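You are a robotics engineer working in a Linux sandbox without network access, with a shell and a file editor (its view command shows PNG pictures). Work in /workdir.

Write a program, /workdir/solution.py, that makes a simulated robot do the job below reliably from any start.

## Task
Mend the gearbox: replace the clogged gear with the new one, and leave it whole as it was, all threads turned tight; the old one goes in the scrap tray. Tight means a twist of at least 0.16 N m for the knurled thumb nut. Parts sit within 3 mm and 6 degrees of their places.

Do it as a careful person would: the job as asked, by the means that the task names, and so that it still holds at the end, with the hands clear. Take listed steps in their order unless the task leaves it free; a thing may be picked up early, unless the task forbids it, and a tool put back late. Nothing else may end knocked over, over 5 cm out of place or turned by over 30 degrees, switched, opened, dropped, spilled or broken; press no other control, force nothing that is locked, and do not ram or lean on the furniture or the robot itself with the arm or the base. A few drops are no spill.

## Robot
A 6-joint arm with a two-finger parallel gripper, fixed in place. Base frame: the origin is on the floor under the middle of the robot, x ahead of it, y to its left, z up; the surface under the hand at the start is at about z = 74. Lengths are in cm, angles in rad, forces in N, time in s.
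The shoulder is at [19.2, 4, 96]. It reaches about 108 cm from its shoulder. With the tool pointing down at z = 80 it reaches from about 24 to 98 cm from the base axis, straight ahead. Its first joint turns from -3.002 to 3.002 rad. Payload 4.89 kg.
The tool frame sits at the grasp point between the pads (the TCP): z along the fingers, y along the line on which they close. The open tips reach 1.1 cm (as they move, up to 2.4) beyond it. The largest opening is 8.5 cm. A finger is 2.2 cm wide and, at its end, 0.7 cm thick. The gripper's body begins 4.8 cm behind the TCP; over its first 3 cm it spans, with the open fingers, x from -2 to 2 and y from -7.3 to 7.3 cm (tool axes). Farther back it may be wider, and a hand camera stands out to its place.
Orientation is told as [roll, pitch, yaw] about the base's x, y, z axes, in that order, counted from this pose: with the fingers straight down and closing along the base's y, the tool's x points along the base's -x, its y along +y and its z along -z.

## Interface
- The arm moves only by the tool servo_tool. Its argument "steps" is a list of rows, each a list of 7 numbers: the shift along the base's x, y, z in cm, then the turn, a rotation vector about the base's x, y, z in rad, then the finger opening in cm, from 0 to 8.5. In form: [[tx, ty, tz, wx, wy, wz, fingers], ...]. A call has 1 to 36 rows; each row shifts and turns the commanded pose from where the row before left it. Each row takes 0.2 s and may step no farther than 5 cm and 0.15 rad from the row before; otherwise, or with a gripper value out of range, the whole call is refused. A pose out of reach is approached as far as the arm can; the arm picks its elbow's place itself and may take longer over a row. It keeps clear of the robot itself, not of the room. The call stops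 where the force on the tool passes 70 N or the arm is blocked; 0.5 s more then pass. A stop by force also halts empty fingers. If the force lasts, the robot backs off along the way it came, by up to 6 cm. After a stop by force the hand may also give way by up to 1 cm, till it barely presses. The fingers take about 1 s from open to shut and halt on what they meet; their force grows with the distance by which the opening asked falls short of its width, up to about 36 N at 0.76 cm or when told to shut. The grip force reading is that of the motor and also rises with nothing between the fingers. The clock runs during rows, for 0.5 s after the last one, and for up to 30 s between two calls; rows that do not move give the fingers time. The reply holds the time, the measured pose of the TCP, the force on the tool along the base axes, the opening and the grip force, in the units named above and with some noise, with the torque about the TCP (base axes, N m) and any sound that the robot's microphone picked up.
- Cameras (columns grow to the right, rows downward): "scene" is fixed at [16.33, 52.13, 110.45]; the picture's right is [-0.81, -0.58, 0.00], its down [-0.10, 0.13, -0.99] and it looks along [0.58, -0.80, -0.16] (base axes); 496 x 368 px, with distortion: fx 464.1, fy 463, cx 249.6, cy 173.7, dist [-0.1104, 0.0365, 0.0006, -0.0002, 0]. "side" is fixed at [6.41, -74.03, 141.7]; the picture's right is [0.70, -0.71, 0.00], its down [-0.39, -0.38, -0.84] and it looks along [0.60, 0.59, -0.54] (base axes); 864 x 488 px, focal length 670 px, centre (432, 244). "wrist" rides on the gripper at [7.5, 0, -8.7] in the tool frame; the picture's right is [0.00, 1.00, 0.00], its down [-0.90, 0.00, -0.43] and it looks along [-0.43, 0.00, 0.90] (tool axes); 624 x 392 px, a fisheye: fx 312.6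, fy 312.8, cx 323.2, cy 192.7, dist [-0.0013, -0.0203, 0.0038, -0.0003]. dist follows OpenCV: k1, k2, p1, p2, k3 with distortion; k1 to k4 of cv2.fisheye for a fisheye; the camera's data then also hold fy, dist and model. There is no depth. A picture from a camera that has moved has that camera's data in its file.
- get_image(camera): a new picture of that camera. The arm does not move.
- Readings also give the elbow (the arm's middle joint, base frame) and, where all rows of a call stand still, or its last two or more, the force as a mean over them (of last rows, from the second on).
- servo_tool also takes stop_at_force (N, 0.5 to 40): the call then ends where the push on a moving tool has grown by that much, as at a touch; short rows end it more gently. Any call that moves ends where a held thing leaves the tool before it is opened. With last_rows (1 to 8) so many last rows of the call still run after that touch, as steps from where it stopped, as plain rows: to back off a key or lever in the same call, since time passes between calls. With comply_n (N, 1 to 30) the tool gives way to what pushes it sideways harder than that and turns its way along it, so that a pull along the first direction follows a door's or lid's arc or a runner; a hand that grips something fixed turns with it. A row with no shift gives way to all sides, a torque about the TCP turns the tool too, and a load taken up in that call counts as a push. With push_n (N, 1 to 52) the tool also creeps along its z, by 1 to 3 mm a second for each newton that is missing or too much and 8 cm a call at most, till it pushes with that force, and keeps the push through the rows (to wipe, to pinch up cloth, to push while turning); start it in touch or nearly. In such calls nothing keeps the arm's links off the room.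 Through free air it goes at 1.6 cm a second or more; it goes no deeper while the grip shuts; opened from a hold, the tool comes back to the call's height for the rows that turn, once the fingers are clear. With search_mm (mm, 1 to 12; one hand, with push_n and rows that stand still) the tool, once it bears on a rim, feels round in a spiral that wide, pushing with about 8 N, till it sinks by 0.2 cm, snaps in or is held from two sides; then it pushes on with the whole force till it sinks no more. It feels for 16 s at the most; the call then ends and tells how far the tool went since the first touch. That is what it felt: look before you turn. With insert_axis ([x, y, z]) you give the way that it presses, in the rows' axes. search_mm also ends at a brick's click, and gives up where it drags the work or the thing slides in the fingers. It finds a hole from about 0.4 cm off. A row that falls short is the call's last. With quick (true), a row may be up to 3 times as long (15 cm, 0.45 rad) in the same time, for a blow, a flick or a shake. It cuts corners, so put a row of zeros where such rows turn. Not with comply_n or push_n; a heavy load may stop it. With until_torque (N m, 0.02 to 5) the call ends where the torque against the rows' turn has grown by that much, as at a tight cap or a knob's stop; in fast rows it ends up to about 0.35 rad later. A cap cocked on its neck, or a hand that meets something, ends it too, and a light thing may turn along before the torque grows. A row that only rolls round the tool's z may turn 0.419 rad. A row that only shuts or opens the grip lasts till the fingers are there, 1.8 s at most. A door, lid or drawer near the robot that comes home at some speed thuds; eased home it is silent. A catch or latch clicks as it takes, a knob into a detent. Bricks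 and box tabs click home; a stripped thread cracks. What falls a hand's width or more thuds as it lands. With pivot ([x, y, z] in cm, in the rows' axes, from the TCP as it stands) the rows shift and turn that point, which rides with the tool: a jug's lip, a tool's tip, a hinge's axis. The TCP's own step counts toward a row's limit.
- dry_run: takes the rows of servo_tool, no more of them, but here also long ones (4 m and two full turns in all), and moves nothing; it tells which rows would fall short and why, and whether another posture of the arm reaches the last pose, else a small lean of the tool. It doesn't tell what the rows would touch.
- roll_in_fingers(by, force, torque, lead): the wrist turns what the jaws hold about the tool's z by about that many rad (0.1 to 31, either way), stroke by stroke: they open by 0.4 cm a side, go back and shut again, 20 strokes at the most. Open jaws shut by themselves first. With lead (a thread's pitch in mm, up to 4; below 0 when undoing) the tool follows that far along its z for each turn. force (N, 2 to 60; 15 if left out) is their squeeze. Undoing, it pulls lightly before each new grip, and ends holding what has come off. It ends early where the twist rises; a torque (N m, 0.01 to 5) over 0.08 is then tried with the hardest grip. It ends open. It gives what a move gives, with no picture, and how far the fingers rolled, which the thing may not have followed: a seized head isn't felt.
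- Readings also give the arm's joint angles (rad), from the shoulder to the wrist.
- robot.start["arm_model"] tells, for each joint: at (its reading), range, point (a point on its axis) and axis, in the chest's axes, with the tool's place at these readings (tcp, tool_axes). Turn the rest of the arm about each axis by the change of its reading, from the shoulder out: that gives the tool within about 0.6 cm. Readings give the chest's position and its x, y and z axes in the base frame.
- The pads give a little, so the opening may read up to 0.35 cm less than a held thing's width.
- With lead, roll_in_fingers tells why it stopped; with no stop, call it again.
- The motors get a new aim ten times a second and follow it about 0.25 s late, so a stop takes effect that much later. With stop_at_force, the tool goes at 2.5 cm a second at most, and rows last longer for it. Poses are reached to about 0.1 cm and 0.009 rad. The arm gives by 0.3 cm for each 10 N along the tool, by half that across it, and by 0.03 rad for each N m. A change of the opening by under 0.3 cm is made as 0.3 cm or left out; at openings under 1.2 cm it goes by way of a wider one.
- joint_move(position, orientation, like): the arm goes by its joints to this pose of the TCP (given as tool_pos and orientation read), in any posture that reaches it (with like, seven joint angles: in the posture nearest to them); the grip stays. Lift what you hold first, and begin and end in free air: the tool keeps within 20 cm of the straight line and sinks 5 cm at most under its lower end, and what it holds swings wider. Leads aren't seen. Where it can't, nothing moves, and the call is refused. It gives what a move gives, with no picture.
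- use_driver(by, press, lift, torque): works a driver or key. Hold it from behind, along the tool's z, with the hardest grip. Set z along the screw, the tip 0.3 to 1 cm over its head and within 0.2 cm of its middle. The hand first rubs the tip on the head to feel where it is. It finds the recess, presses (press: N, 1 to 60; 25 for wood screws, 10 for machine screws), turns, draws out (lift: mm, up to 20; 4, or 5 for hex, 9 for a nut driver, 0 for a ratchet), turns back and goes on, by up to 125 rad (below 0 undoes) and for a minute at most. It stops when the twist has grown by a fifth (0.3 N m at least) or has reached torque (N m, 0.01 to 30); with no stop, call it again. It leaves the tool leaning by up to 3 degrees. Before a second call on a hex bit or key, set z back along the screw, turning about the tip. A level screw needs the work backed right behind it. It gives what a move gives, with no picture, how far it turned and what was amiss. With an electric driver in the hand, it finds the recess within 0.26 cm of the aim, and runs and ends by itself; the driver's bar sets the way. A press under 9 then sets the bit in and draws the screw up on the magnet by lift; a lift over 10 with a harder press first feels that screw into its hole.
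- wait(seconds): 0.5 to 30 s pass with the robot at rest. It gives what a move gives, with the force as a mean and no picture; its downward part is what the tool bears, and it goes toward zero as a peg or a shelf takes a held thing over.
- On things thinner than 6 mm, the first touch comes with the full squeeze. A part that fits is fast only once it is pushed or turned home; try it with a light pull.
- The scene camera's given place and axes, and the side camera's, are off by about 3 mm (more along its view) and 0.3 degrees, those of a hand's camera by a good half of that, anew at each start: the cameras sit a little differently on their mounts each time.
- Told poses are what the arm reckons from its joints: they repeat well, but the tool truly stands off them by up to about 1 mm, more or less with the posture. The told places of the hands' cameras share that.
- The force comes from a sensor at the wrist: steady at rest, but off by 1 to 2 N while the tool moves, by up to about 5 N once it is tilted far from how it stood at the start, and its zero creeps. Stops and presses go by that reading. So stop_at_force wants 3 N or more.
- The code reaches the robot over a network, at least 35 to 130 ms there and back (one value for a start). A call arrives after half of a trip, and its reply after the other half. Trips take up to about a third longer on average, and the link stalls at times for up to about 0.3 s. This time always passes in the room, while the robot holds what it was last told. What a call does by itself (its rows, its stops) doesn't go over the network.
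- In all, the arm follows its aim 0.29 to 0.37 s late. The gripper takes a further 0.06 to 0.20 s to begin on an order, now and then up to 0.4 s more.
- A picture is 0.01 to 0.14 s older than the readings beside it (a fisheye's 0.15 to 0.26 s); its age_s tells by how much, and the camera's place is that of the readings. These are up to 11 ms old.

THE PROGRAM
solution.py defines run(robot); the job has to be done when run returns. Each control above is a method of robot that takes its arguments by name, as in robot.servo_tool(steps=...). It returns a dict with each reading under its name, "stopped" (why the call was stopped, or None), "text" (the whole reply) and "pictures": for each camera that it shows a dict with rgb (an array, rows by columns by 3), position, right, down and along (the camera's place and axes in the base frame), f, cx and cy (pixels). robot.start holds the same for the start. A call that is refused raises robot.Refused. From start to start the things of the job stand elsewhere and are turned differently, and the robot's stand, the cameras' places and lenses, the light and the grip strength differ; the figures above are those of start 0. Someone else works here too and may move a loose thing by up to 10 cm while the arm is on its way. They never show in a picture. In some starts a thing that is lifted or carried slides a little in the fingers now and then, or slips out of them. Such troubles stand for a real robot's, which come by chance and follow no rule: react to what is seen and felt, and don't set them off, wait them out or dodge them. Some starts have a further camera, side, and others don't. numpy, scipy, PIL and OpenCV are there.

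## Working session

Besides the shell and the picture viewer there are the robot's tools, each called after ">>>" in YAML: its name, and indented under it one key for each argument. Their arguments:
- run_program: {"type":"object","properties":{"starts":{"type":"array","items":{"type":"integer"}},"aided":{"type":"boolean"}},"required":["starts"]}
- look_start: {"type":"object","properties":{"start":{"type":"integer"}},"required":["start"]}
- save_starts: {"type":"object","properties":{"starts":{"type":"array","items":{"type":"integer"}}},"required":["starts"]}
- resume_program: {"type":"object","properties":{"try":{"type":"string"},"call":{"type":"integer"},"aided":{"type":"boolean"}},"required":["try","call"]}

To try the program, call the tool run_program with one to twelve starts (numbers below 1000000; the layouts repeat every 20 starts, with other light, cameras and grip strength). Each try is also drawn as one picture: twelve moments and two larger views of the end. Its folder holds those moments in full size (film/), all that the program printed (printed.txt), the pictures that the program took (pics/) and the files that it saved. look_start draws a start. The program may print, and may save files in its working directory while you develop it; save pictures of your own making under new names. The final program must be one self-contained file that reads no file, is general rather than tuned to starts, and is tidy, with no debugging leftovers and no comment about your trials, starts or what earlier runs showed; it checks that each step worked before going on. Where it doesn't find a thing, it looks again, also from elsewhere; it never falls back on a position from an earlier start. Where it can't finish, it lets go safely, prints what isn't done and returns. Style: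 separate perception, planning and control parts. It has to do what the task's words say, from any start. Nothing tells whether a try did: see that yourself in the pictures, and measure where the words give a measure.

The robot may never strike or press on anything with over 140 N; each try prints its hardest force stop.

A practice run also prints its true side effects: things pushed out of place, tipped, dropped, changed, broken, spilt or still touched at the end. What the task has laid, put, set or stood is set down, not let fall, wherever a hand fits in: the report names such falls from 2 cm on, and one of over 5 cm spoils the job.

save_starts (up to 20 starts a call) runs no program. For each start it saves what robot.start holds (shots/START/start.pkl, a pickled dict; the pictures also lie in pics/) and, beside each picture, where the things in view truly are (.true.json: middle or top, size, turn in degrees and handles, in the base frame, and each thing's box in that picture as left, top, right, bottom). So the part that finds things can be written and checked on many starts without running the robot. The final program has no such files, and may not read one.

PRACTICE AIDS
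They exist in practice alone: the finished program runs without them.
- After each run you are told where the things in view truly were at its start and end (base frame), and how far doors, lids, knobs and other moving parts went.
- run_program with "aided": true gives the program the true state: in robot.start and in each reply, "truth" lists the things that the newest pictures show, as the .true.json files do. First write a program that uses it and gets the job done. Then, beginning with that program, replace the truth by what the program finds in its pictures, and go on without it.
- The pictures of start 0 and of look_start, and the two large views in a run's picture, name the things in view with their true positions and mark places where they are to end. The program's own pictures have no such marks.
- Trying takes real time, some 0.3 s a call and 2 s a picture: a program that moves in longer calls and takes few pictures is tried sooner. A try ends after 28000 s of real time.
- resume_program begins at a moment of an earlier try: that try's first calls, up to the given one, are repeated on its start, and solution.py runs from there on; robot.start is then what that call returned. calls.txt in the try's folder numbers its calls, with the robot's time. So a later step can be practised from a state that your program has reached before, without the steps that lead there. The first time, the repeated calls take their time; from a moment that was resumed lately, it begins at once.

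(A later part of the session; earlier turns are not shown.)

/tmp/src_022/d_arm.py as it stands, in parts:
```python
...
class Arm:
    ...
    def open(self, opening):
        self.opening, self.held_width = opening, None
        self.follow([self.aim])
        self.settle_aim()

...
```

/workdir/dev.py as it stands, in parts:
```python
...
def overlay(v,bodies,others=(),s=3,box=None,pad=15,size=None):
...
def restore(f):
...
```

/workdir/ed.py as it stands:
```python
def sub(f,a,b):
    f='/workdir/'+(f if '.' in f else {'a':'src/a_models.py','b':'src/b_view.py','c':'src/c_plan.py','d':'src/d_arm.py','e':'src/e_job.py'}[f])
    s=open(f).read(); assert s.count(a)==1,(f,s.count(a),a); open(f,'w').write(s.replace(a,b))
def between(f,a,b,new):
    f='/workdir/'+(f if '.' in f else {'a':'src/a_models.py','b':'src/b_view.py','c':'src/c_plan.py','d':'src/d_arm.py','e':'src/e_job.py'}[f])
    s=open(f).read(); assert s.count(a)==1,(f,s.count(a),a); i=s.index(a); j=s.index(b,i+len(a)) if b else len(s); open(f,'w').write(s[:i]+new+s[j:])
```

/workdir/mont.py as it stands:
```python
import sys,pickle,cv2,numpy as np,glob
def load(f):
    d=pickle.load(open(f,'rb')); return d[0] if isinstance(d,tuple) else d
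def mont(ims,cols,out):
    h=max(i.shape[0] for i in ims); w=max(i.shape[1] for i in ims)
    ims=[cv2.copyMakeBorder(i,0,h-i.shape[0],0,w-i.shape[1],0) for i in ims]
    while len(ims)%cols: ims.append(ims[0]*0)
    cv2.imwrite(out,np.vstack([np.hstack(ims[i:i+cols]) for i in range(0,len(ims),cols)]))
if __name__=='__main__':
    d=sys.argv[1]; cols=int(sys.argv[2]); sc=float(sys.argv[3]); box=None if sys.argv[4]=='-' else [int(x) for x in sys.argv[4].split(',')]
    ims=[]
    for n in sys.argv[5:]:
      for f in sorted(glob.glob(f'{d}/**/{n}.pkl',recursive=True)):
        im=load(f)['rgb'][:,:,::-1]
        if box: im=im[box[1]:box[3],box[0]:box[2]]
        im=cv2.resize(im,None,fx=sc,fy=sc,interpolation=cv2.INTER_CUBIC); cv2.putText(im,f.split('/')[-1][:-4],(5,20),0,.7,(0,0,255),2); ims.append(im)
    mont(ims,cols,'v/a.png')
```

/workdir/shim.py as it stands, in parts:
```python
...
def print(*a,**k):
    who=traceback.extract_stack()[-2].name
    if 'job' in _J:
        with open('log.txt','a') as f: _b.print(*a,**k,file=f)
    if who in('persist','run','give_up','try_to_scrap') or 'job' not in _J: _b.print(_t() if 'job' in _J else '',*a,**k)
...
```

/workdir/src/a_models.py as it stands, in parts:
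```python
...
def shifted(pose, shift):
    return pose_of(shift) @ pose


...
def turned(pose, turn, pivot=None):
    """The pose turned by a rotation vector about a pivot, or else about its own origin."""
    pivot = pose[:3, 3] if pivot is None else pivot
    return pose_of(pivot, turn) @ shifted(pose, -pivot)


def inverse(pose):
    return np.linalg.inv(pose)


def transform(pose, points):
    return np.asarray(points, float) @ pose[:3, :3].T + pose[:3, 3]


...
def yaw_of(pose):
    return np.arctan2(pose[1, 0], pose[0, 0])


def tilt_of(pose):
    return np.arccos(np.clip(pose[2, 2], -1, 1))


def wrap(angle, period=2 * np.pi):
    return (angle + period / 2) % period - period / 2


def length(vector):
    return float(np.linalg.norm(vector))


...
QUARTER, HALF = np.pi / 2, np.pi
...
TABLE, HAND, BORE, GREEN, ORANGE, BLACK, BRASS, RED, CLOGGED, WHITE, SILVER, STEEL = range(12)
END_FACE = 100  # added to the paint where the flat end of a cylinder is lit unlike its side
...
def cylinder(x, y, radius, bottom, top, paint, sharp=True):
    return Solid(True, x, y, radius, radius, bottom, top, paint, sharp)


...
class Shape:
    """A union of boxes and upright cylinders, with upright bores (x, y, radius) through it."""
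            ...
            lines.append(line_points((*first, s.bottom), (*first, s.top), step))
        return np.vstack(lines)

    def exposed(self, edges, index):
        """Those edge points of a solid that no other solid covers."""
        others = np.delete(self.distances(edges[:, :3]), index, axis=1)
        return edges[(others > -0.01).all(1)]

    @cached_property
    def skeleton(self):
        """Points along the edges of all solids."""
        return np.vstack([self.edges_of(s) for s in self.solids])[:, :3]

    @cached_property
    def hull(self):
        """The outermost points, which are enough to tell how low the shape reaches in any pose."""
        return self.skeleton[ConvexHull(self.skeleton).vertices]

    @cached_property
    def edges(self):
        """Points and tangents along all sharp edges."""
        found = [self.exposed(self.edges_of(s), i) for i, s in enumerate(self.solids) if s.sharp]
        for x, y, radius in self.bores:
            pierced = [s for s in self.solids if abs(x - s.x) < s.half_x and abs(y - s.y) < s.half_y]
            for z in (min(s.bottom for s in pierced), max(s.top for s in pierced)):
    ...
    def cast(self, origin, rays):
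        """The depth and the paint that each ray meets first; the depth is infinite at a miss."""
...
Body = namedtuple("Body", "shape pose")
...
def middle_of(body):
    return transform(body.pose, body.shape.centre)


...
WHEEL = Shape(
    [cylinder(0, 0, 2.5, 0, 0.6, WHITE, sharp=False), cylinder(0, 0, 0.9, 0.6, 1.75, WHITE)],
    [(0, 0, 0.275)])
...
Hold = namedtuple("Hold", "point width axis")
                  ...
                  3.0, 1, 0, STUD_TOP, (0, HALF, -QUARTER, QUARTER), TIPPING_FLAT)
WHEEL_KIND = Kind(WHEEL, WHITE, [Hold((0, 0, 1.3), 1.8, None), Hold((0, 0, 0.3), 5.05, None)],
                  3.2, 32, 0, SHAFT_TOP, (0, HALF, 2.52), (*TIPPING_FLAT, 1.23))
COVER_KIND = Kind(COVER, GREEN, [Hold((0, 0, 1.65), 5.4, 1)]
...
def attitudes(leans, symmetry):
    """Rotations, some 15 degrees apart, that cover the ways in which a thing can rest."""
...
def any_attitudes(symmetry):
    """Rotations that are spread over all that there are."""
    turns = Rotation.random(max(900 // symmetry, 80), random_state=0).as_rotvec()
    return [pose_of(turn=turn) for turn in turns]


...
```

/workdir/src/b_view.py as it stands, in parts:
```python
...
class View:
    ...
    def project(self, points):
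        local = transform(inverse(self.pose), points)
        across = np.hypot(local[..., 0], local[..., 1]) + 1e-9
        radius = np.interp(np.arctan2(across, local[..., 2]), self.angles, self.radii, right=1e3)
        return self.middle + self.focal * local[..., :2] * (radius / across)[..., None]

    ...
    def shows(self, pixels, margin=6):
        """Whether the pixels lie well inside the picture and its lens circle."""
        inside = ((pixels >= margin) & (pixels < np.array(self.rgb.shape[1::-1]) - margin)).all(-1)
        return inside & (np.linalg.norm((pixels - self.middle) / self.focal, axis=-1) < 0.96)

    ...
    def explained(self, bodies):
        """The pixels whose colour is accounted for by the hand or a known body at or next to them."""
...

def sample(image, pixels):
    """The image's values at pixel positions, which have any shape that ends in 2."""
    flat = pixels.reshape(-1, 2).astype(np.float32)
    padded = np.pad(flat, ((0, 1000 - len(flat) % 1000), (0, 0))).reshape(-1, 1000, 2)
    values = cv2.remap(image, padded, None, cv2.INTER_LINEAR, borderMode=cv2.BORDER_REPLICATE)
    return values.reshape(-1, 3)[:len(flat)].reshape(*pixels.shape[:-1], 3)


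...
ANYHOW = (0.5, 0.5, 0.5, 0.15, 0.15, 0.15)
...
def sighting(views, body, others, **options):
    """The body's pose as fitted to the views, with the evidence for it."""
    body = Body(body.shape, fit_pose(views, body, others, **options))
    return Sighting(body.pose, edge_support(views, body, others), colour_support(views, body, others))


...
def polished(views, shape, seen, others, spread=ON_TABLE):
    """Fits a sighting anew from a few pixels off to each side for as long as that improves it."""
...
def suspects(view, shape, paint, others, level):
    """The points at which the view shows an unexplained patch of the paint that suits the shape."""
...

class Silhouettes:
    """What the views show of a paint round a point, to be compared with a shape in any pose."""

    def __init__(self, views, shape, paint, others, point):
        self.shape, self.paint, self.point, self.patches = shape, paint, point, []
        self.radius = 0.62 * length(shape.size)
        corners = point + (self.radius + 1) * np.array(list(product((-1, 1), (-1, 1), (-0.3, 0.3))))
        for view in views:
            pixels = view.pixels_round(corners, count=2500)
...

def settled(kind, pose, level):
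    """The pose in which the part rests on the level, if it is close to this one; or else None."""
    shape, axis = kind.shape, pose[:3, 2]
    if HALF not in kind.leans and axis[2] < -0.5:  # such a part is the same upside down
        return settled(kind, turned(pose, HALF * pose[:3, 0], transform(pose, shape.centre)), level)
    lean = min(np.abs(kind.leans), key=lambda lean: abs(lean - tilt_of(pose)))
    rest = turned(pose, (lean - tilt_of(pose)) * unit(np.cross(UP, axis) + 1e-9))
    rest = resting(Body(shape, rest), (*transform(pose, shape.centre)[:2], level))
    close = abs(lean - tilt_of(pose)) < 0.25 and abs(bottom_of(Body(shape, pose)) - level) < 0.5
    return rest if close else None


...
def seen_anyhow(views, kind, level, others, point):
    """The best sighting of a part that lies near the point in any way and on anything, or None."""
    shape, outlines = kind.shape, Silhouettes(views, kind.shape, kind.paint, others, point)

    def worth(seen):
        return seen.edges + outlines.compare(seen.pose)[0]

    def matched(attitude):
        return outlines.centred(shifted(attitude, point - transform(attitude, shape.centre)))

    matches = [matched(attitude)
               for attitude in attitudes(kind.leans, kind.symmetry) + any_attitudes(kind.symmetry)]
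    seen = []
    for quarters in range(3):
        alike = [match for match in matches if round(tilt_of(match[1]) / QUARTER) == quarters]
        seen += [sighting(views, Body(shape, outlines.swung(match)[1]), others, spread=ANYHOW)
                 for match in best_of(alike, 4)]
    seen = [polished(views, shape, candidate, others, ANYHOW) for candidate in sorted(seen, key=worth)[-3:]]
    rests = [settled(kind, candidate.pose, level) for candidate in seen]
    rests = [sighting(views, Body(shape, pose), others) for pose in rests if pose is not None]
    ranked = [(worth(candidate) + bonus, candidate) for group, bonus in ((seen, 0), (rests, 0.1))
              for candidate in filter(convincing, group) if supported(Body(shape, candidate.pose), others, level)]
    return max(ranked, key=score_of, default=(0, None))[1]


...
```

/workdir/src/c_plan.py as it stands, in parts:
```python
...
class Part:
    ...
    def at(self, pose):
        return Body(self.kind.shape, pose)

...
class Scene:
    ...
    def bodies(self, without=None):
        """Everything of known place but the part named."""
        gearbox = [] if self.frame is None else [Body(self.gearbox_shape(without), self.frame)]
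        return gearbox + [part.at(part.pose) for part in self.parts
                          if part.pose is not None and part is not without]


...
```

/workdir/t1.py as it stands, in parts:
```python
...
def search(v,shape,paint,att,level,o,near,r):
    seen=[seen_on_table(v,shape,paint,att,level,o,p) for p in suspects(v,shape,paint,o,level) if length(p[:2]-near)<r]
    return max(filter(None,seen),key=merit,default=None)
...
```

View /workdir/v/a.png

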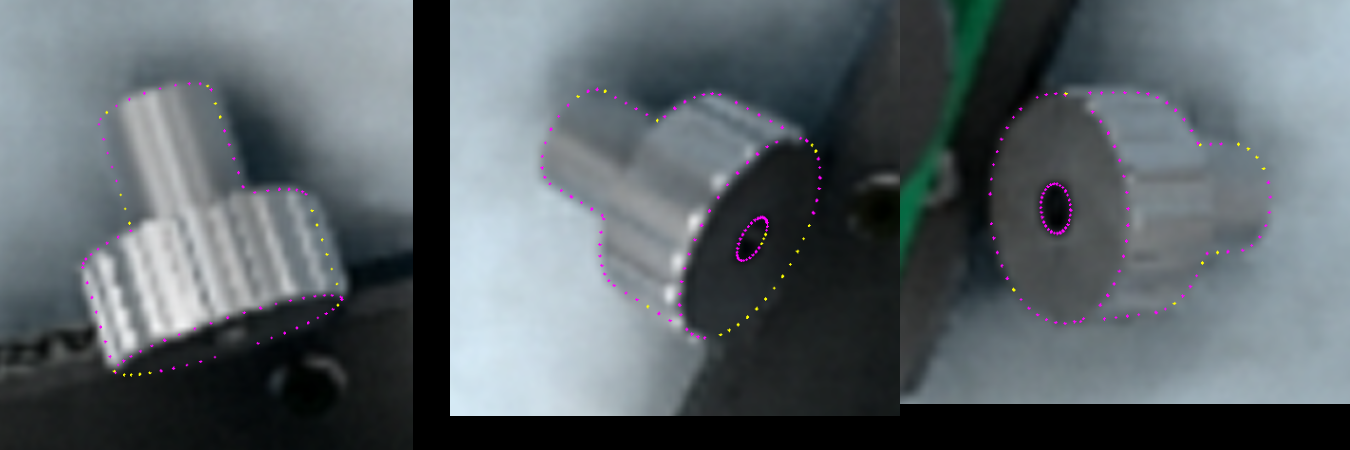

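```bash
cd /workdir; cp -r src /tmp/src_023; python3 - <<'E'
from ed import *
sub('b','''    @cached_property
    def masks(self):''','''    @cached_property
    def edges(self):
        """The picture's edges as thin lines; see edge_field."""
        field = edge_field(self.rgb)
        thin = cv2.Canny(self.rgb.astype(np.uint8), 14, 20, L2gradient=True) > 0
        return field * (thin / np.hypot(np.linalg.norm(field, axis=2), 3))[..., None].astype(np.float32)

    @cached_property
    def masks(self):''')
sub('b','''def sample(image, pixels):''','''def edge_field(image):
    """For each pixel a vector as long as the slope, at twice its angle: so either side may be bright."""
    across, down = (cv2.Sobel(image, -1, *order, scale=1 / 8) for order in ((1, 0), (0, 1)))
    xx, yy, xy = (across ** 2).sum(2), (down ** 2).sum(2), (across * down).sum(2)
    return np.dstack([xx - yy, 2 * xy]) / np.sqrt(xx + yy + 1e-6)[..., None]


def sample(image, pixels):''')
between('b',"class Silhouettes:","def settled(",'''class Matcher:
    """Slides pictures of a shape over the edges and the paint that the views show round a point."""

    SPAN, REACH = 17, 14  # in cells, to each side: the shape's picture, and how far it slides

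    def __init__(self, views, shape, paint, others, point):
        self.shape, self.paint, self.point = shape, paint, point
        self.cell = length(shape.size) / 30
        steps = self.cell * np.arange(-self.REACH, self.REACH + 1)
        self.shifts = np.array(list(product(steps, steps, steps if len(views) > 1 else [0])))
        self.windows = [self.window(view, others) for view in views]

    def window(self, view, others):
        """A view's evidence on a grid of cells, the rays for the shape's picture and each shift's cell."""
        centre, reach = view.project(self.point), self.REACH
        stride = self.cell * view.focal[0] / length(self.point - view.eye)
        steps = stride * np.arange(-self.SPAN - reach, self.SPAN + reach + 1)
        pixels = centre + np.dstack(np.meshgrid(steps, steps))
        colour = np.where(view.masks[self.paint], 0.25 * ~view.explained(others), -0.15)
        evidence = cv2.GaussianBlur(np.dstack([2 * stride * view.edges, colour]).astype(np.float32), (0, 0), 0.8 * stride)
        evidence = sample(evidence, pixels) * view.shows(pixels)[..., None]
        inner = pixels[reach:-reach, reach:-reach].reshape(-1, 2)
        cells = np.round((view.project(self.point + self.shifts) - centre) / stride).astype(int)
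        return view.eye, view.rays(inner), view.cast(inner, others)[0], evidence, np.clip(cells + reach, 0, 2 * reach)

    def match(self, attitude):
        """The best score of the shape in this attitude, and its pose then."""
        pose = shifted(attitude, self.point - transform(attitude, self.shape.centre))
        side, scores = 2 * self.SPAN + 1, 0
        for eye, rays, hidden_from, evidence, cells in self.windows:
            depth, paint = self.shape.cast(transform(inverse(pose), eye), rays @ pose[:3, :3])
            layers = np.c_[paint != BORE, paint >= END_FACE, paint % END_FACE == self.paint]
            layers = (layers & (depth < hidden_from)[:, None]).reshape(side, side, 3).astype(np.float32)
            outline = edge_field(layers[..., :2].copy())
            fits = cv2.matchTemplate(evidence, np.dstack([outline, layers[..., 2]]), cv2.TM_CCORR)
            scores = scores + fits[cells[:, 1], cells[:, 0]] - 0.15 * np.linalg.norm(outline, axis=2).sum()
        return scores.max(), shifted(pose, self.shifts[scores.argmax()])

    def swung(self, match):
        """The best match that small turns lead to from this one."""
        for angle in (0.2, 0.2, 0.1):
            for turn in angle * np.vstack([np.eye(3), -np.eye(3)]):
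                match = max(match, self.match(turned(match[1], turn)), key=score_of)
        return match


def score_of(match):
    return match[0]


def best_of(matches, count):
    return sorted(matches, key=score_of)[-count:]


def seen_on_table(view, shape, paint, attitudes, level, others, point):
    """The best sighting of a shape that stands upright on the table near the point, or None."""
    matcher = Matcher([view], shape, paint, others, np.array([*point[:2], level + shape.centre[2]]))
    seen = [sighting([view], Body(shape, pose), others) for _, pose in best_of(map(matcher.match, attitudes), 5)]
    seen = [polished([view], shape, candidate, others) for candidate in sorted(seen, key=merit)[-2:]]
    return max(filter(convincing, seen), key=merit, default=None)


''')
between('b',"    shape, outlines = kind.shape, Silhouettes","    seen = [polished(views, shape, candidate, others, ANYHOW)",'''    shape = kind.shape
    for _ in range(2):
        matcher = Matcher(views, shape, kind.paint, others, point)
        matches = [matcher.match(attitude)
                   for attitude in attitudes(kind.leans, kind.symmetry) + any_attitudes(kind.symmetry)]
        top_score, pose = max(matches, key=score_of)
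        point = transform(pose, shape.centre)
        if length(point - matcher.point) < 1.2:
            break

    def worth(seen):
        return seen.edges + 0.5 * matcher.match(seen.pose)[0] / max(top_score, 1)

    seen = []
    for quarters in range(3):
        alike = [match for match in matches if round(tilt_of(match[1]) / QUARTER) == quarters]
        seen += [sighting(views, Body(shape, matcher.swung(match)[1]), others, spread=ANYHOW)
                 for match in best_of(alike, 4)]
''')
sub('a',"max(900 // symmetry, 80)","max(900 // symmetry, 160)")
E
cat > t9.py <<'E'
"""re-run seen_anyhow on the logged 3-view sets"""
from dev import *
import re
def sets(pat):
    for d in sorted(glob.glob(f'runs/{pat}')):
        f=d+'/log.txt' if os.path.exists(d+'/log.txt') else d+'/printed.txt'; name=None
        for l in open(f):
            m=re.search(r'leads (.*?):',l)
            if m: name=m[1]
            m=re.search(r'p(\d+) anyhow (\d) views at \[(.*?)\]: (.*)',l)
            if m and name!='scrap tray': yield d,int(m[1]),int(m[2]),np.array(m[3].split(),float),name,m[4]
def truth(st,name):
    key={'large gear':'reduction','fan bracket':'fan','first thumb nut':'nut','second thumb nut':'nut'}.get(name,name)
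    return [(np.array(t['centre']),t['tilt']) for t in st['truth'] if key in t['name']]
if __name__=='__main__':
  only=set(sys.argv[2:])
  for d,p,n,pt,name,old in sets(sys.argv[1]):
    if only and f'{d.split("start")[1]}:{p}' not in only: continue
    R=[restore(f'{d}/p{k:03d}.pkl') for k in range(p-n+1,p+1)]; s=R[-1][0]; q=[x for x in s.parts if x.name==name][0]
    t=time.time(); r=seen_anyhow([x[1] for x in R],q.kind,s.level,s.bodies(without=q),pt)
    tr=sum([truth(x[2],name) for x in R],[]); tr=min(tr,key=lambda x:length(x[0]-pt)) if tr else None
    near=tr is not None and length(tr[0]-pt)<4.5
    out='None' if r is None else f'err {length(middle_of(q.at(r.pose))-tr[0]) if tr else -1:.2f} tilt {np.degrees(tilt_of(r.pose)):.0f} e {r.edges:.2f} c {r.colour:.2f}'
    print(d[5:],p,name[:12],'|',f'true tilt {tr[1]}' if near else 'not there','|',out,f'| {time.time()-t:.0f}s','| old',old[-28:-6] if old[0]=='[' else None,flush=True)
E
python3 t9.py '022*' & python3 t9.py '023*' ; wait
```

```text
023_start12 4 second thumb | true tilt 51 | err 0.09 tilt 52 e 0.83 c 0.40 | 5s | old None
022_start12 9 second thumb | not there | None | 6s | old ilt 0.48 e 0.77 c 0.96
022_start13 23 clogged gear | true tilt 90 | err 0.06 tilt 90 e 0.85 c 0.83 | 2s | old ilt 1.57 e 0.85 c 0.82
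023_start12 7 second thumb | true tilt 51 | err 0.13 tilt 52 e 0.86 c 0.39 | 4s | old None
022_start13 37 clogged gear | true tilt 90 | err 0.16 tilt 90 e 0.93 c 0.95 | 2s | old ilt 1.57 e 0.93 c 0.95
022_start15 22 clogged gear | true tilt 0 | err 0.09 tilt 180 e 0.95 c 0.91 | 2s | old ilt 0.00 e 0.61 c 0.91
023_start12 12 second thumb | true tilt 51 | err 0.12 tilt 52 e 0.78 c 0.40 | 5s | old None
023_start12 15 second thumb | not there | None | 4s | old None
022_start15 34 filament gui | true tilt 0 | err 0.03 tilt 0 e 0.98 c 0.99 | 10s | old lt 0.00 e 0.98 c 0.99 
023_start12 25 second thumb | not there | None | 5s | old None
023_start12 38 second thumb | true tilt 51 | err 0.06 tilt 52 e 0.83 c 0.42 | 5s | old None
022_start15 44 gear cover | true tilt 0 | err 0.08 tilt 0 e 0.98 c 0.98 | 6s | old lt 0.00 e 0.98 c 0.98 
022_start15 57 first thumb  | true tilt 0 | err 0.11 tilt 0 e 0.83 c 0.77 | 3s | old ilt 0.00 e 0.83 c 0.77
023_start12 41 second thumb | true tilt 51 | err 0.09 tilt 52 e 0.85 c 0.35 | 4s | old None
022_start15 64 second thumb | not there | None | 5s | old None
023_start12 46 second thumb | true tilt 51 | err 0.08 tilt 52 e 0.76 c 0.39 | 5s | old None
023_start12 49 second thumb | not there | None | 4s | old None
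022_start15 68 second thumb | not there | None | 6s | old ilt 1.66 e 0.76 c 0.90
023_start12 62 second thumb | not there | None | 4s | old None
022_start15 73 second thumb | true tilt 0 | err 0.07 tilt 0 e 0.78 c 0.77 | 3s | old ilt 0.00 e 0.78 c 0.77
022_start4 10 second thumb | true tilt 69 | err 0.07 tilt 67 e 0.74 c 0.45 | 3s | old ilt 1.20 e 0.79 c 0.44
022_start4 15 second thumb | true tilt 69 | err 0.10 tilt 67 e 0.77 c 0.49 | 3s | old ilt 1.21 e 0.80 c 0.49
022_start4 19 second thumb | true tilt 0 | err 0.07 tilt 0 e 0.75 c 0.75 | 3s | old ilt 0.00 e 0.75 c 0.75
022_start5 38 gear cover | true tilt 0 | err 0.08 tilt 0 e 0.94 c 0.99 | 6s | old lt 0.00 e 0.95 c 0.99 
022_start8 42 second thumb | true tilt 0 | err 0.07 tilt 0 e 0.75 c 0.76 | 3s | old ilt 0.00 e 0.74 c 0.76
```

```bash
cd /workdir; python3 - <<'E'
from dev import *
ims=[]
for f,key in [('022_start13/p021','clogged'),('022_start13/p022','clogged'),('022_start13/p023','clogged'),('022_start13/p035','clogged'),('022_start5/p020','new gear'),('022_start5/p021','new gear'),('022_start9/p021','new gear'),('022_start9/p022','new gear')]:
    s,v,st=restore(f'runs/{f}.pkl'); t=[x for x in st['truth'] if key in x['name']][0]; print(t)
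    c=v.project(np.array(t['centre'])).astype(int); a=v.raw[:,:,::-1].astype(np.uint8)
    ims.append(cv2.resize(a[c[1]-38:c[1]+38,c[0]-38:c[0]+38],None,fx=5,fy=5,interpolation=cv2.INTER_CUBIC))
mont(ims,4,'v/a.png')
E
```

```text
{'name': 'clogged gear', 'centre': [71.6, -19.1, 74.9], 'size': [1.8, 1.8, 1.4], 'yaw': 140.0, 'tilt': 90, 'foot_top_z': [73.6, 76.2]}
{'name': 'clogged gear', 'centre': [71.6, -19.1, 74.9], 'size': [1.8, 1.8, 1.4], 'yaw': 140.0, 'tilt': 90, 'foot_top_z': [73.6, 76.2]}
{'name': 'clogged gear', 'centre': [71.6, -19.1, 74.9], 'size': [1.8, 1.8, 1.4], 'yaw': 140.0, 'tilt': 90, 'foot_top_z': [73.6, 76.2]}
{'name': 'clogged gear', 'centre': [73.6, -35.2, 75.3], 'size': [1.8, 1.8, 1.4], 'yaw': 90.0, 'tilt': 90, 'foot_top_z': [74.0, 76.5]}
{'name': 'new gear', 'centre': [61.5, -27.2, 74.7], 'size': [1.8, 1.8, 1.4], 'yaw': 172.0, 'tilt': 0, 'foot_top_z': [74.0, 75.4]}
{'name': 'new gear', 'centre': [63.1, -14.9, 84.8], 'size': [1.8, 1.8, 1.4], 'yaw': -126.0, 'tilt': 0, 'foot_top_z': [84.1, 85.5]}
{'name': 'new gear', 'centre': [62.9, -15.0, 85.3], 'size': [1.8, 1.8, 1.4], 'yaw': 155.0, 'tilt': 0, 'foot_top_z': [84.6, 86.1]}
{'name': 'new gear', 'centre': [48.0, -13.5, 74.7], 'size': [1.8, 1.8, 1.4], 'yaw': 94.0, 'tilt': 0, 'foot_top_z': [74.0, 75.4]}
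```

View /workdir/v/a.png

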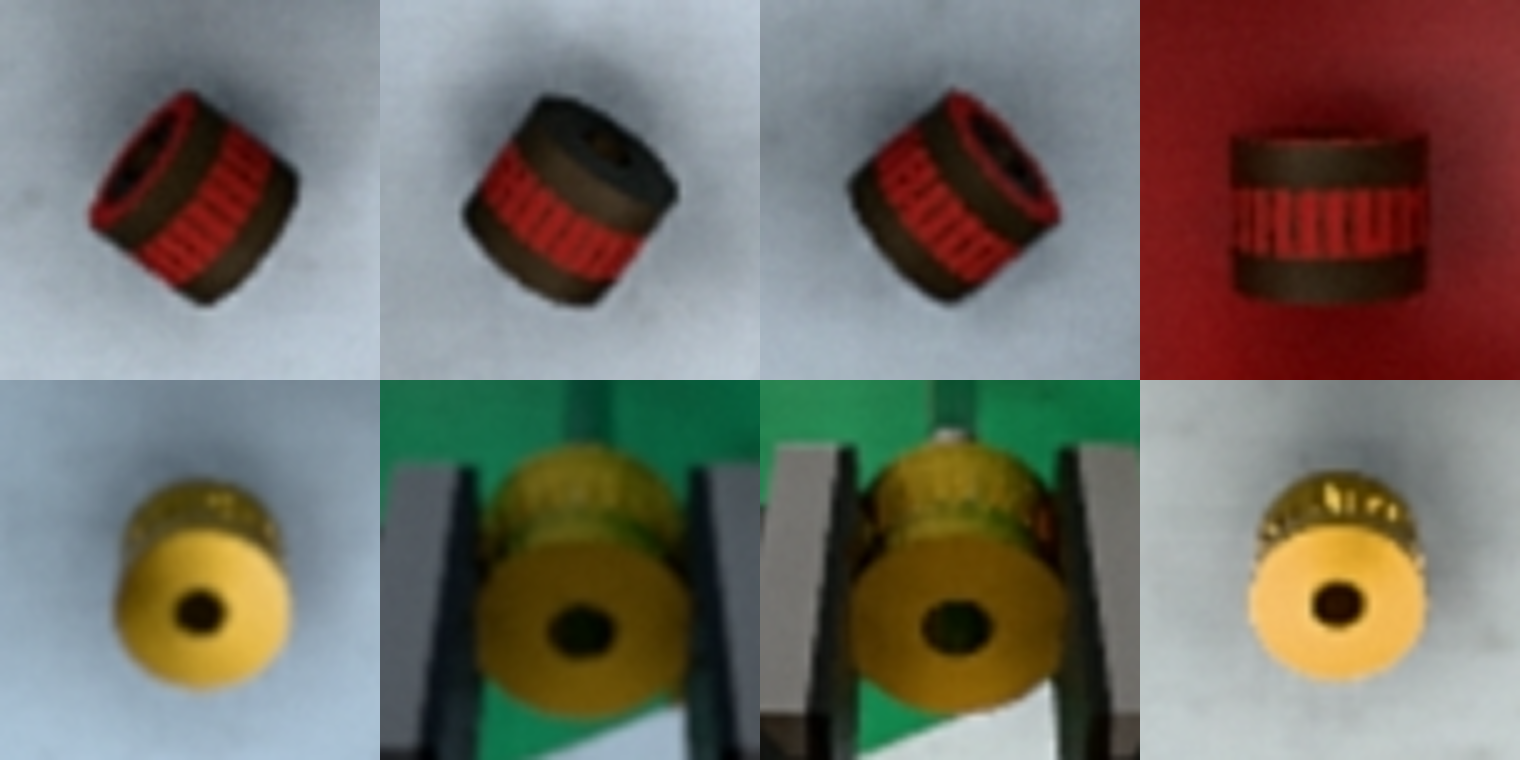

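```bash
cd /workdir; python3 - <<'E'
from ed import *
sub('b',"""    if HALF not in kind.leans and axis[2] < -0.5:  # such a part is the same upside down
        return settled(kind, turned(pose, HALF * pose[:3, 0], transform(pose, shape.centre)), level)
""","")
sub('b',"""    seen = []
    for quarters in range(3):""","""    seen = []
    for quarters in range(3 if HALF in kind.leans else 2):  # a small gear is the same upside down""")
E
cat t1.py; (python3 t1.py 2>&1 | tail -22)
```

```text
from dev import *
import json
GB=joined([Body(FRAME,np.eye(4))]+[Body(k.shape,pose_of(p)) for n,k,p in STACK])
def search(v,shape,paint,att,level,o,near,r):
    seen=[seen_on_table(v,shape,paint,att,level,o,p) for p in suspects(v,shape,paint,o,level) if length(p[:2]-near)<r]
    return max(filter(None,seen),key=merit,default=None)
for i in range(20):
    v=PV(pickle.load(open(f'shots/{i}/start.pkl','rb'))['pictures']['wrist']); T={}
    for f in glob.glob(f'/workdir/shots/{i}/pics/*.true.json'):
        for t in json.load(open(f))['things']: T[t['name']]=np.array(t.get('centre',t.get('top')) or [0,0,0])[:2]
    t0=time.time(); near=np.array([60,-15.])
    g=search(v,GB,GREEN,attitudes([0],1),74,[],near,100); t1=time.time(); o=[Body(GB,g.pose)] if g else []
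    tr=search(v,TRAY,RED,attitudes([0],2),74,o,near,100); t2=time.time(); o+=[Body(TRAY,tr.pose)] if tr else []
    n=search(v,NEW_GEAR,BRASS,attitudes([0,QUARTER],ROUND),74,o,near,40); t3=time.time()
    f=lambda s,t:'   none' if s is None else f'{(s.pose[:2,3]-t).round(1)} y{yaw_of(s.pose):.2f} t{tilt_of(s.pose):.1f} e{s.edges:.2f} c{s.colour:.2f}'
    print(i,f(g,T['gear cover']),'|',f(tr,T['gear cover']+(6,-30)),'|',f(n,T['new gear']),np.round([t1-t0,t2-t1,t3-t2],1))
0    none | [-0.6  0.4] y0.02 t0.0 e0.84 c0.87 | [-0.5  0.6] y0.26 t1.6 e0.96 c0.85 [0.1 2.3 0.1]
1    none | [1.  0.3] y2.90 t0.0 e0.85 c0.91 |    none [0.  1.8 0. ]
2 [0.2 0.4] y0.00 t0.0 e0.96 c0.84 | [0.8 0.2] y-0.02 t0.0 e0.92 c1.00 | [0.5 0.6] y0.00 t0.0 e0.86 c0.89 [10.2  1.4  0.2]
3 [0.3 0.2] y-0.00 t0.0 e0.98 c0.80 | [ 0.1 -1.2] y-0.05 t0.0 e0.86 c0.85 | [0.1 0.1] y0.00 t0.0 e0.93 c0.85 [2.8 3.4 0.1]
4    none | [ 0.4 -0.4] y-0.03 t0.0 e0.75 c0.88 |    none [0.  2.5 0. ]
5 [0.  0.2] y0.00 t0.0 e0.95 c0.80 | [-0.3  0.3] y-0.01 t0.0 e0.89 c0.93 | [0.1 0. ] y-0.00 t0.0 e0.95 c0.89 [11.3  2.5  0.2]
6 [-0.1  0.1] y-0.00 t0.0 e0.96 c0.82 | [0.3 0.6] y-3.09 t0.0 e0.91 c0.95 | [-0.1  0. ] y0.00 t0.0 e0.94 c0.94 [2.8 1.5 0.3]
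7 [-0.3  0.2] y-0.00 t0.0 e0.98 c0.83 | [-0.7  0.4] y-0.01 t0.0 e0.95 c0.89 | [-0.2  0.1] y0.00 t0.0 e0.95 c0.91 [6.5 0.8 0.2]
8 [-0.2  0.1] y-0.00 t0.0 e0.93 c0.76 | [-0.1  0.8] y0.03 t0.0 e0.86 c0.95 | [-0.1  0.1] y-0.00 t0.0 e0.96 c0.94 [2.7 1.3 0.2]
9 [-0.2  0.1] y-0.00 t0.0 e0.96 c0.85 | [-0.8  0.7] y-0.00 t0.0 e0.89 c0.95 | [-0.1  0. ] y0.00 t0.0 e0.93 c0.96 [5.7 1.3 0.3]
10 [-0.2  0.5] y0.00 t0.0 e0.95 c0.75 | [-0.5  1.1] y3.10 t0.0 e0.87 c0.89 |    none [2.6 0.8 0. ]
11 [-0.1 -0.2] y0.00 t0.0 e0.96 c0.81 | [ 0.8 -1.6] y1.56 t0.0 e0.85 c0.81 | [-0.1 -0.3] y0.00 t0.0 e0.93 c0.92 [4.5 1.8 0.2]
12 [ 0.2 -0.1] y-0.00 t0.0 e0.94 c0.81 | [0.7 0.3] y0.02 t0.0 e0.82 c0.97 | [20.4 28.3] y2.66 t1.6 e0.70 c0.43 [4.4 1.9 0.2]
13 [-0.2  0.2] y-0.00 t0.0 e0.96 c0.85 | [-0.1 -0.5] y3.08 t0.0 e0.89 c0.94 | [-0.2  0.2] y0.00 t0.0 e0.93 c0.89 [15.8  1.8  1.1]
14 [0.1 0.3] y-0.00 t0.0 e0.96 c0.82 | [-0.4  0.9] y-0.01 t0.0 e0.91 c0.96 | [0.  0.3] y0.00 t0.0 e0.94 c0.69 [16.8  1.9  0.8]
15 [-0.  -0.3] y-0.00 t0.0 e0.96 c0.83 | [-0.6 -0.2] y3.12 t0.0 e0.91 c0.93 | [-0.1 -0.3] y-0.00 t0.0 e0.95 c0.74 [13.8  1.3  0.1]
16 [-0.2  0.2] y-0.00 t0.0 e0.94 c0.66 | [-0.1  0.7] y3.05 t0.0 e0.82 c0.97 | [-0.1  0.2] y0.00 t0.0 e0.93 c0.93 [13.   1.8  0.6]
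17 [-0.3  0.2] y0.00 t0.0 e0.98 c0.82 | [-0.2  1.4] y0.00 t0.0 e0.84 c0.90 | [-0.3  0.1] y0.00 t0.0 e0.96 c0.91 [8.5 2.8 0.1]
18 [0.1 0.3] y0.00 t0.0 e0.97 c0.77 | [-0.1  0.6] y3.07 t0.0 e0.91 c0.90 | [-0.6  0.2] y2.04 t1.6 e0.86 c0.57 [4.3 0.8 0.1]
19    none | [0.1 1.1] y-0.03 t0.0 e0.85 c0.88 | [-0.1  0.1] y0.00 t0.0 e0.96 c0.88 [2.5 2.9 0.1]
```

```bash
cd /workdir; cat > t10.py <<'E'
"""upright search (spot) against truth on recorded pictures"""
from dev import *
import collections
from t9 import truth
res=collections.defaultdict(list); T=0
for f in sorted(glob.glob(f'runs/{sys.argv[1]}/p*.pkl'))[int(sys.argv[3])::int(sys.argv[2])]:
    s,v,st=restore(f)
    if s.frame is None or s.held or st['left']==15: continue
    for q in s.parts:
        if q.pose is None or not q.upright or q.name=='clogged gear': continue
        m=q.middle
        if length(m-v.eye)>(45 if q is s.tray else 32): continue
        o=s.bodies(without=q); px=v.project(transform(q.pose,q.kind.shape.hull))
        if not v.shows(px,10).all() or (v.cast(px,o)[2]>=0).mean()>.2: continue
        tr=[t for t,_ in truth(dict(truth=[t for t in st['truth'] if 'centre' in t]),q.name) if length(t-m)<.6]
        if not tr: continue
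        L=sorted(suspects(v,q.kind.shape,q.kind.paint,o,s.level),key=lambda p:length(p-m))[:1]
        t=time.time(); r=L and seen_on_table(v,q.kind.shape,q.kind.paint,attitudes([0],q.kind.symmetry),s.level,o,L[0]); T+=time.time()-t
        ok=bool(r) and length(middle_of(q.at(r.pose))-tr[0])<.45 and (q.kind.symmetry>2 or abs(wrap(yaw_of(r.pose)-yaw_of(q.pose),2*np.pi/q.kind.symmetry))<.06)
        res[q.name.split()[-1]+str(q.kind.symmetry)].append(ok)
        if not ok: print(f,q.name,len(L),r and (middle_of(q.at(r.pose))-tr[0],round(r.edges,2)))
print({k:f'{sum(v)}/{len(v)}' for k,v in res.items()},T)
E
python3 t10.py '022*' 4 0 & python3 t10.py '022*' 4 1; wait
```

```text
runs/022_start10/p030.pkl scrap tray 1 (array([-0.373,  1.179,  0.06 ]), 0.9)
runs/022_start13/p013.pkl large gear 1 None
runs/022_start13/p045.pkl large gear 1 None
runs/022_start13/p053.pkl scrap tray 1 (array([0.39 , 0.493, 0.079]), 0.88)
runs/022_start14/p028.pkl scrap tray 1 (array([ 0.238,  0.532, -0.   ]), 0.87)
runs/022_start14/p032.pkl scrap tray 1 (array([0.055, 0.553, 0.   ]), 0.91)
runs/022_start15/p037.pkl large gear 1 None
runs/022_start15/p069.pkl scrap tray 1 (array([-0.329,  0.354,  0.021]), 0.93)
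runs/022_start6/p032.pkl scrap tray 1 (array([-0.159,  1.116,  0.02 ]), 0.89)
runs/022_start6/p036.pkl scrap tray 1 (array([0.569, 0.512, 0.02 ]), 0.87)
runs/022_start7/p013.pkl large gear 1 None
runs/022_start7/p025.pkl scrap tray 1 (array([-0.515,  1.135, -0.02 ]), 0.85)
runs/022_start8/p031.pkl scrap tray 1 (array([-0.471,  1.115,  0.02 ]), 0.92)
runs/022_start9/p033.pkl scrap tray 1 (array([-0.388,  1.172, -0.02 ]), 0.88)
{'nut64': '41/41', 'gear64': '8/8', 'tray2': '11/21', 'cover2': '7/7', 'guide1': '10/10', 'bracket2': '11/11', 'gear32': '4/8'} 69.31889247894287
runs/022_start10/p013.pkl large gear 1 None
runs/022_start10/p033.pkl scrap tray 1 (array([-0.386,  1.231,  0.06 ]), 0.93)
runs/022_start10/p045.pkl scrap tray 1 (array([-0.36 ,  0.439,  0.06 ]), 0.9)
runs/022_start13/p044.pkl scrap tray 1 (array([0.363, 0.437, 0.08 ]), 0.86)
runs/022_start14/p035.pkl scrap tray 1 (array([0.079, 0.502, 0.   ]), 0.89)
runs/022_start15/p036.pkl scrap tray 1 (array([-0.374,  1.037,  0.021]), 0.89)
runs/022_start4/p027.pkl large gear 1 None
runs/022_start4/p063.pkl large gear 1 None
runs/022_start5/p030.pkl large gear 1 None
runs/022_start6/p039.pkl scrap tray 1 (array([0.597, 0.475, 0.02 ]), 0.85)
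runs/022_start7/p028.pkl scrap tray 1 (array([ 0.228,  0.445, -0.02 ]), 0.88)
runs/022_start7/p040.pkl scrap tray 1 (array([-0.51 ,  1.048, -0.02 ]), 0.89)
runs/022_start8/p026.pkl large gear 1 None
runs/022_start8/p034.pkl scrap tray 1 (array([-0.471,  1.122,  0.02 ]), 0.92)
runs/022_start9/p036.pkl scrap tray 1 (array([ 0.265,  0.542, -0.02 ]), 0.89)
{'bracket2': '6/6', 'gear32': '5/10', 'nut64': '38/38', 'tray2': '16/26', 'cover2': '7/7', 'gear64': '7/7', 'guide1': '5/5'} 72.48341488838196
```

```bash
cd /workdir; python3 - <<'E'
from dev import *
ims=[]
for f in ['13/p013','13/p045','15/p037','7/p013','4/p027','5/p030']:
    s,v,st=restore(f'runs/022_start{f}.pkl'); q=s.stack[2]; o=s.bodies(without=q)
    r=sighting([v],q.at(q.pose),o); L=sorted(suspects(v,WHEEL,WHITE,o,s.level),key=lambda p:length(p-q.middle))
    m=Matcher([v],WHEEL,WHITE,o,np.array([*L[0][:2],s.level+WHEEL.centre[2]])).match(np.eye(4))
    r2=sighting([v],q.at(m[1]),o)
    print(f,'true',round(r.edges,2),round(r.colour,2),(r.pose-q.pose)[:3,3],'match',(m[1]-q.pose)[:3,3],round(r2.edges,2),(r2.pose-q.pose)[:3,3])
    ims.append(overlay(v,[q.at(q.pose)],o,s=6,size=400))
mont(ims,3,'v/a.png')
E
grep -h -B1 "located large" runs/022*/printed.txt | grep confirm | cut -c1-120
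```

```text
13/p013 true 0.84 0.95 [ 0.028 -0.011 -0.   ] match [-0.531 -0.249 -0.001] 0.28 [-0.55  -0.27  -0.001]
13/p045 true 0.84 0.94 [ 0.022 -0.024 -0.   ] match [-0.517 -0.264 -0.001] 0.27 [-0.514 -0.342 -0.001]
15/p037 true 0.86 0.94 [ 0.003 -0.017 -0.   ] match [-0.32   0.24  -0.002] 0.35 [-0.398  0.401 -0.002]
7/p013 true 0.91 0.94 [ 0.028 -0.007 -0.   ] match [-0.52   0.217 -0.002] 0.25 [-0.571  0.206 -0.002]
4/p027 true 0.91 0.93 [ 0.067  0.017 -0.   ] match [-0.231  0.494 -0.002] 0.21 [-0.309  0.543 -0.002]
5/p030 true 0.83 0.95 [ 0.043 -0.033 -0.   ] match [-0.261 -0.258 -0.002] 0.22 [-0.475 -0.377 -0.002]
   p13 confirm: d [ 0.064  0.011 -0.004] w [ 0.    -0.    -0.001] e 0.89 c 0.95
   p28 confirm: d [ 0.036  0.005 -0.004] w [ 0. -0. -0.] e 0.91 c 0.96
   p13 confirm: d [ 0.041  0.037 -0.003] w [-0.    -0.     0.002] e 0.88 c 0.94
   p26 confirm: d [ 0.08   0.024 -0.004] w [-0.    -0.     0.002] e 0.88 c 0.93
   p37 confirm: d [ 0.005 -0.018 -0.004] w [ 0.    -0.    -0.004] e 0.86 c 0.94
   p27 confirm: d [ 0.068  0.018 -0.003] w [ 0.    -0.    -0.003] e 0.91 c 0.93
   p63 confirm: d [ 0.034  0.023 -0.004] w [ 0.    -0.    -0.002] e 0.88 c 0.93
   p13 confirm: d [ 0.059  0.013 -0.003] w [-0.    -0.     0.004] e 0.88 c 0.95
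   p13 confirm: d [ 0.023 -0.02  -0.004] w [ 0. -0.  0.] e 0.91 c 0.96
   p30 confirm: d [ 0.012 -0.011 -0.004] w [ 0. -0.  0.] e 0.89 c 0.96
   p13 confirm: d [ 0.03  -0.007 -0.004] w [ 0.    -0.    -0.002] e 0.91 c 0.94
   p26 confirm: d [ 0.056 -0.001 -0.004] w [ 0.    -0.    -0.001] e 0.89 c 0.94
   p13 confirm: d [ 0.067  0.034 -0.004] w [ 0. -0.  0.] e 0.88 c 0.95
   p26 confirm: d [ 0.063  0.049 -0.004] w [ 0. -0.  0.] e 0.88 c 0.95
   p13 confirm: d [ 0.051  0.015 -0.005] w [-0.    -0.     0.008] e 0.94 c 0.96
   p28 confirm: d [ 0.067  0.027 -0.004] w [-0.    -0.     0.006] e 0.94 c 0.96
```

View /workdir/v/a.png

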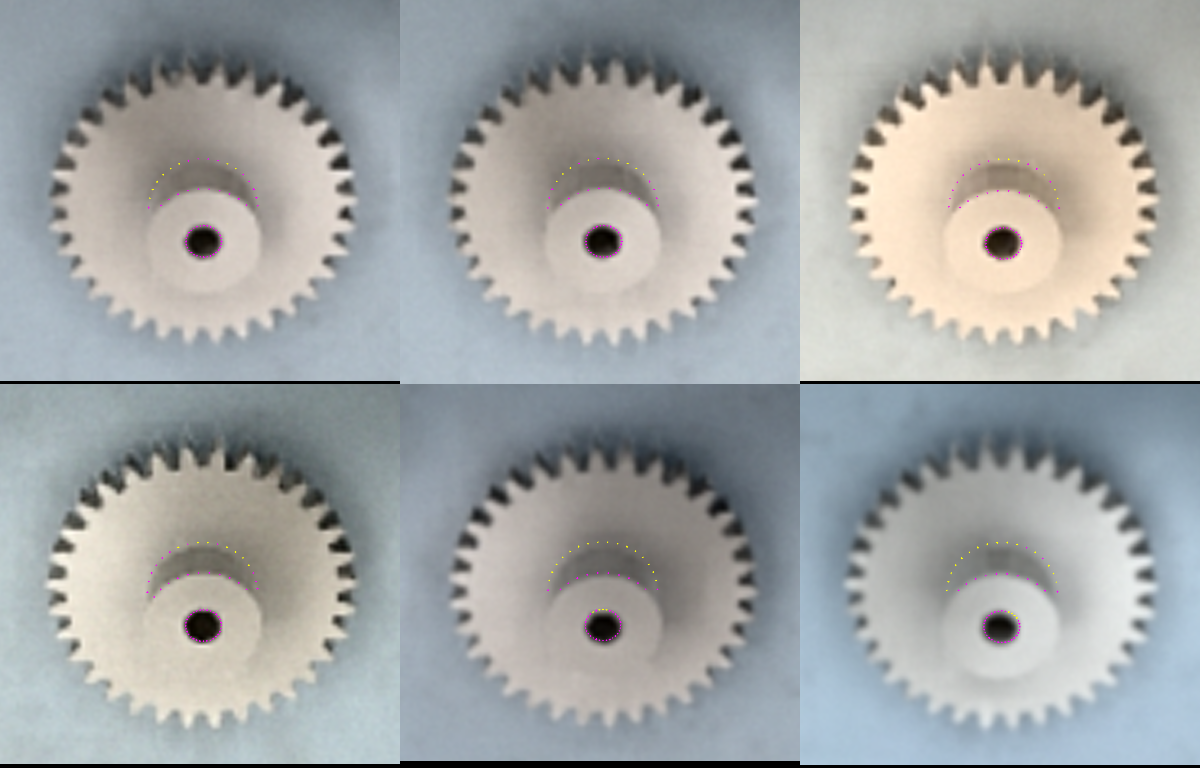

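```bash
cd /workdir; python3 - <<'E'
from dev import *
R=[restore(f'runs/022_start{f}.pkl') for f in ['13/p013','13/p045','15/p037','7/p013','4/p027','5/p030']]
for th in (.6,.7,.75,.8,.85,.9):
    W=Shape([cylinder(0, 0, 2.5, 0, th, WHITE, sharp=False), cylinder(0, 0, 0.9, th, 1.75, WHITE)],[(0, 0, 0.275)])
    print(th,[round(sighting([v],Body(W,s.stack[2].pose),s.bodies(without=s.stack[2])).edges,2) for s,v,_ in R])
E
python3 - <<'E'
from ed import *
sub('b',"""    return np.dstack([xx - yy, 2 * xy]) / np.sqrt(xx + yy + 1e-6)[..., None]""","""    field = np.dstack([xx - yy, 2 * xy]) / np.sqrt(xx + yy + 1e-6)[..., None]
    return np.dstack([0.8 * field, 0.6 * np.linalg.norm(field, axis=2)])""")
sub('b','''"""For each pixel a vector as long as the slope, at twice its angle: so either side may be bright."""''','''"""For each pixel a vector as long as the slope. Two such vectors agree most where the edges run
    alike, whichever side is the bright one."""''')
sub('b',"values.reshape(-1, 3)[:len(flat)].reshape(*pixels.shape[:-1], 3)","values.reshape(-1, image.shape[2])[:len(flat)].reshape(*pixels.shape[:-1], -1)")
sub('b',"- 0.15 * np.linalg.norm(outline","- 0.25 * np.linalg.norm(outline")
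E
grep -n "reshape(\*pixels" src/b_view.py
```

```text
0.6 [0.84, 0.84, 0.86, 0.91, 0.91, 0.83]
0.7 [0.85, 0.87, 0.91, 0.92, 0.89, 0.83]
0.75 [0.87, 0.87, 0.92, 0.92, 0.89, 0.84]
0.8 [0.87, 0.87, 0.92, 0.92, 0.89, 0.84]
0.85 [0.82, 0.87, 0.9, 0.9, 0.87, 0.84]
0.9 [0.81, 0.87, 0.9, 0.92, 0.84, 0.79]
143:    return values.reshape(-1, image.shape[2])[:len(flat)].reshape(*pixels.shape[:-1], -1)
```

```bash
cd /workdir; python3 - <<'E'
from ed import *
sub('b',"values.reshape(-1, image.shape[2])[:len(flat)].reshape(*pixels.shape[:-1], -1)","values.reshape(-1, image.shape[2])[:len(flat)].reshape(*pixels.shape[:-1], image.shape[2])")
sub('a',"[cylinder(0, 0, 2.5, 0, 0.6, WHITE, sharp=False), cylinder(0, 0, 0.9, 0.6, 1.75, WHITE)]","[cylinder(0, 0, 2.5, 0, 0.75, WHITE, sharp=False), cylinder(0, 0, 0.9, 0.75, 1.75, WHITE)]")
sub('a',"Hold((0, 0, 0.3), 5.05, None)","Hold((0, 0, 0.38), 5.05, None)")
sub('a',"(0, HALF, 2.52)","(0, HALF, 2.6)")
E
(python3 t10.py '022*' 4 0; python3 t9.py '023*') | grep -v "scrap tray" > /tmp/o1 & (python3 t10.py '022*' 4 1; python3 t9.py '022*') | grep -v "scrap tray" >/tmp/o2; wait; cut -c1-130 /tmp/o1 /tmp/o2
```

```text
runs/022_start4/p027.pkl large gear 1 None
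runs/022_start4/p063.pkl large gear 1 None
runs/022_start8/p026.pkl large gear 1 None
{'bracket2': '6/6', 'gear32': '7/10', 'nut64': '38/38', 'tray2': '16/26', 'cover2': '7/7', 'gear64': '7/7', 'guide1': '5/5'} 73.65
023_start12 4 second thumb | true tilt 51 | err 0.09 tilt 52 e 0.82 c 0.40 | 5s | old None
023_start12 7 second thumb | true tilt 51 | err 0.61 tilt 10 e 0.55 c 0.47 | 5s | old None
023_start12 12 second thumb | true tilt 51 | err 0.12 tilt 52 e 0.79 c 0.40 | 5s | old None
023_start12 15 second thumb | not there | None | 4s | old None
023_start12 25 second thumb | not there | None | 5s | old None
023_start12 38 second thumb | true tilt 51 | err 0.06 tilt 52 e 0.83 c 0.42 | 5s | old None
023_start12 41 second thumb | true tilt 51 | err 0.09 tilt 52 e 0.86 c 0.35 | 4s | old None
023_start12 46 second thumb | true tilt 51 | err 0.08 tilt 52 e 0.75 c 0.39 | 5s | old None
023_start12 49 second thumb | not there | None | 3s | old None
023_start12 62 second thumb | not there | None | 4s | old None
runs/022_start13/p045.pkl large gear 1 None
runs/022_start15/p013.pkl first thumb nut 1 None
runs/022_start7/p013.pkl large gear 1 None
{'nut64': '40/41', 'gear64': '8/8', 'tray2': '11/21', 'cover2': '7/7', 'guide1': '10/10', 'bracket2': '11/11', 'gear32': '6/8'} 67
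022_start12 9 second thumb | not there | err 4.57 tilt 8 e 0.88 c 0.92 | 7s | old ilt 0.48 e 0.77 c 0.96
022_start13 23 clogged gear | true tilt 90 | err 0.06 tilt 90 e 0.85 c 0.83 | 2s | old ilt 1.57 e 0.85 c 0.82
022_start13 37 clogged gear | true tilt 90 | err 0.16 tilt 90 e 0.93 c 0.95 | 2s | old ilt 1.57 e 0.93 c 0.95
022_start15 22 clogged gear | true tilt 0 | err 0.09 tilt 0 e 0.95 c 0.91 | 2s | old ilt 0.00 e 0.61 c 0.91
022_start15 34 filament gui | true tilt 0 | err 0.03 tilt 0 e 0.98 c 0.99 | 11s | old lt 0.00 e 0.98 c 0.99 
022_start15 44 gear cover | true tilt 0 | err 0.08 tilt 0 e 0.98 c 0.98 | 7s | old lt 0.00 e 0.98 c 0.98 
022_start15 57 first thumb  | true tilt 0 | err 0.11 tilt 0 e 0.83 c 0.77 | 4s | old ilt 0.00 e 0.83 c 0.77
022_start15 64 second thumb | not there | None | 5s | old None
022_start15 68 second thumb | not there | None | 7s | old ilt 1.66 e 0.76 c 0.90
022_start15 73 second thumb | true tilt 0 | err 0.07 tilt 0 e 0.78 c 0.77 | 4s | old ilt 0.00 e 0.78 c 0.77
022_start4 10 second thumb | true tilt 69 | err 0.07 tilt 67 e 0.74 c 0.44 | 4s | old ilt 1.20 e 0.79 c 0.44
022_start4 15 second thumb | true tilt 69 | err 0.09 tilt 67 e 0.77 c 0.49 | 4s | old ilt 1.21 e 0.80 c 0.49
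022_start4 19 second thumb | true tilt 0 | err 0.07 tilt 0 e 0.74 c 0.75 | 4s | old ilt 0.00 e 0.75 c 0.75
022_start5 38 gear cover | true tilt 0 | err 0.08 tilt 0 e 0.94 c 0.99 | 7s | old lt 0.00 e 0.95 c 0.99 
022_start8 42 second thumb | true tilt 0 | err 0.07 tilt 0 e 0.75 c 0.76 | 4s | old ilt 0.00 e 0.74 c 0.76
```

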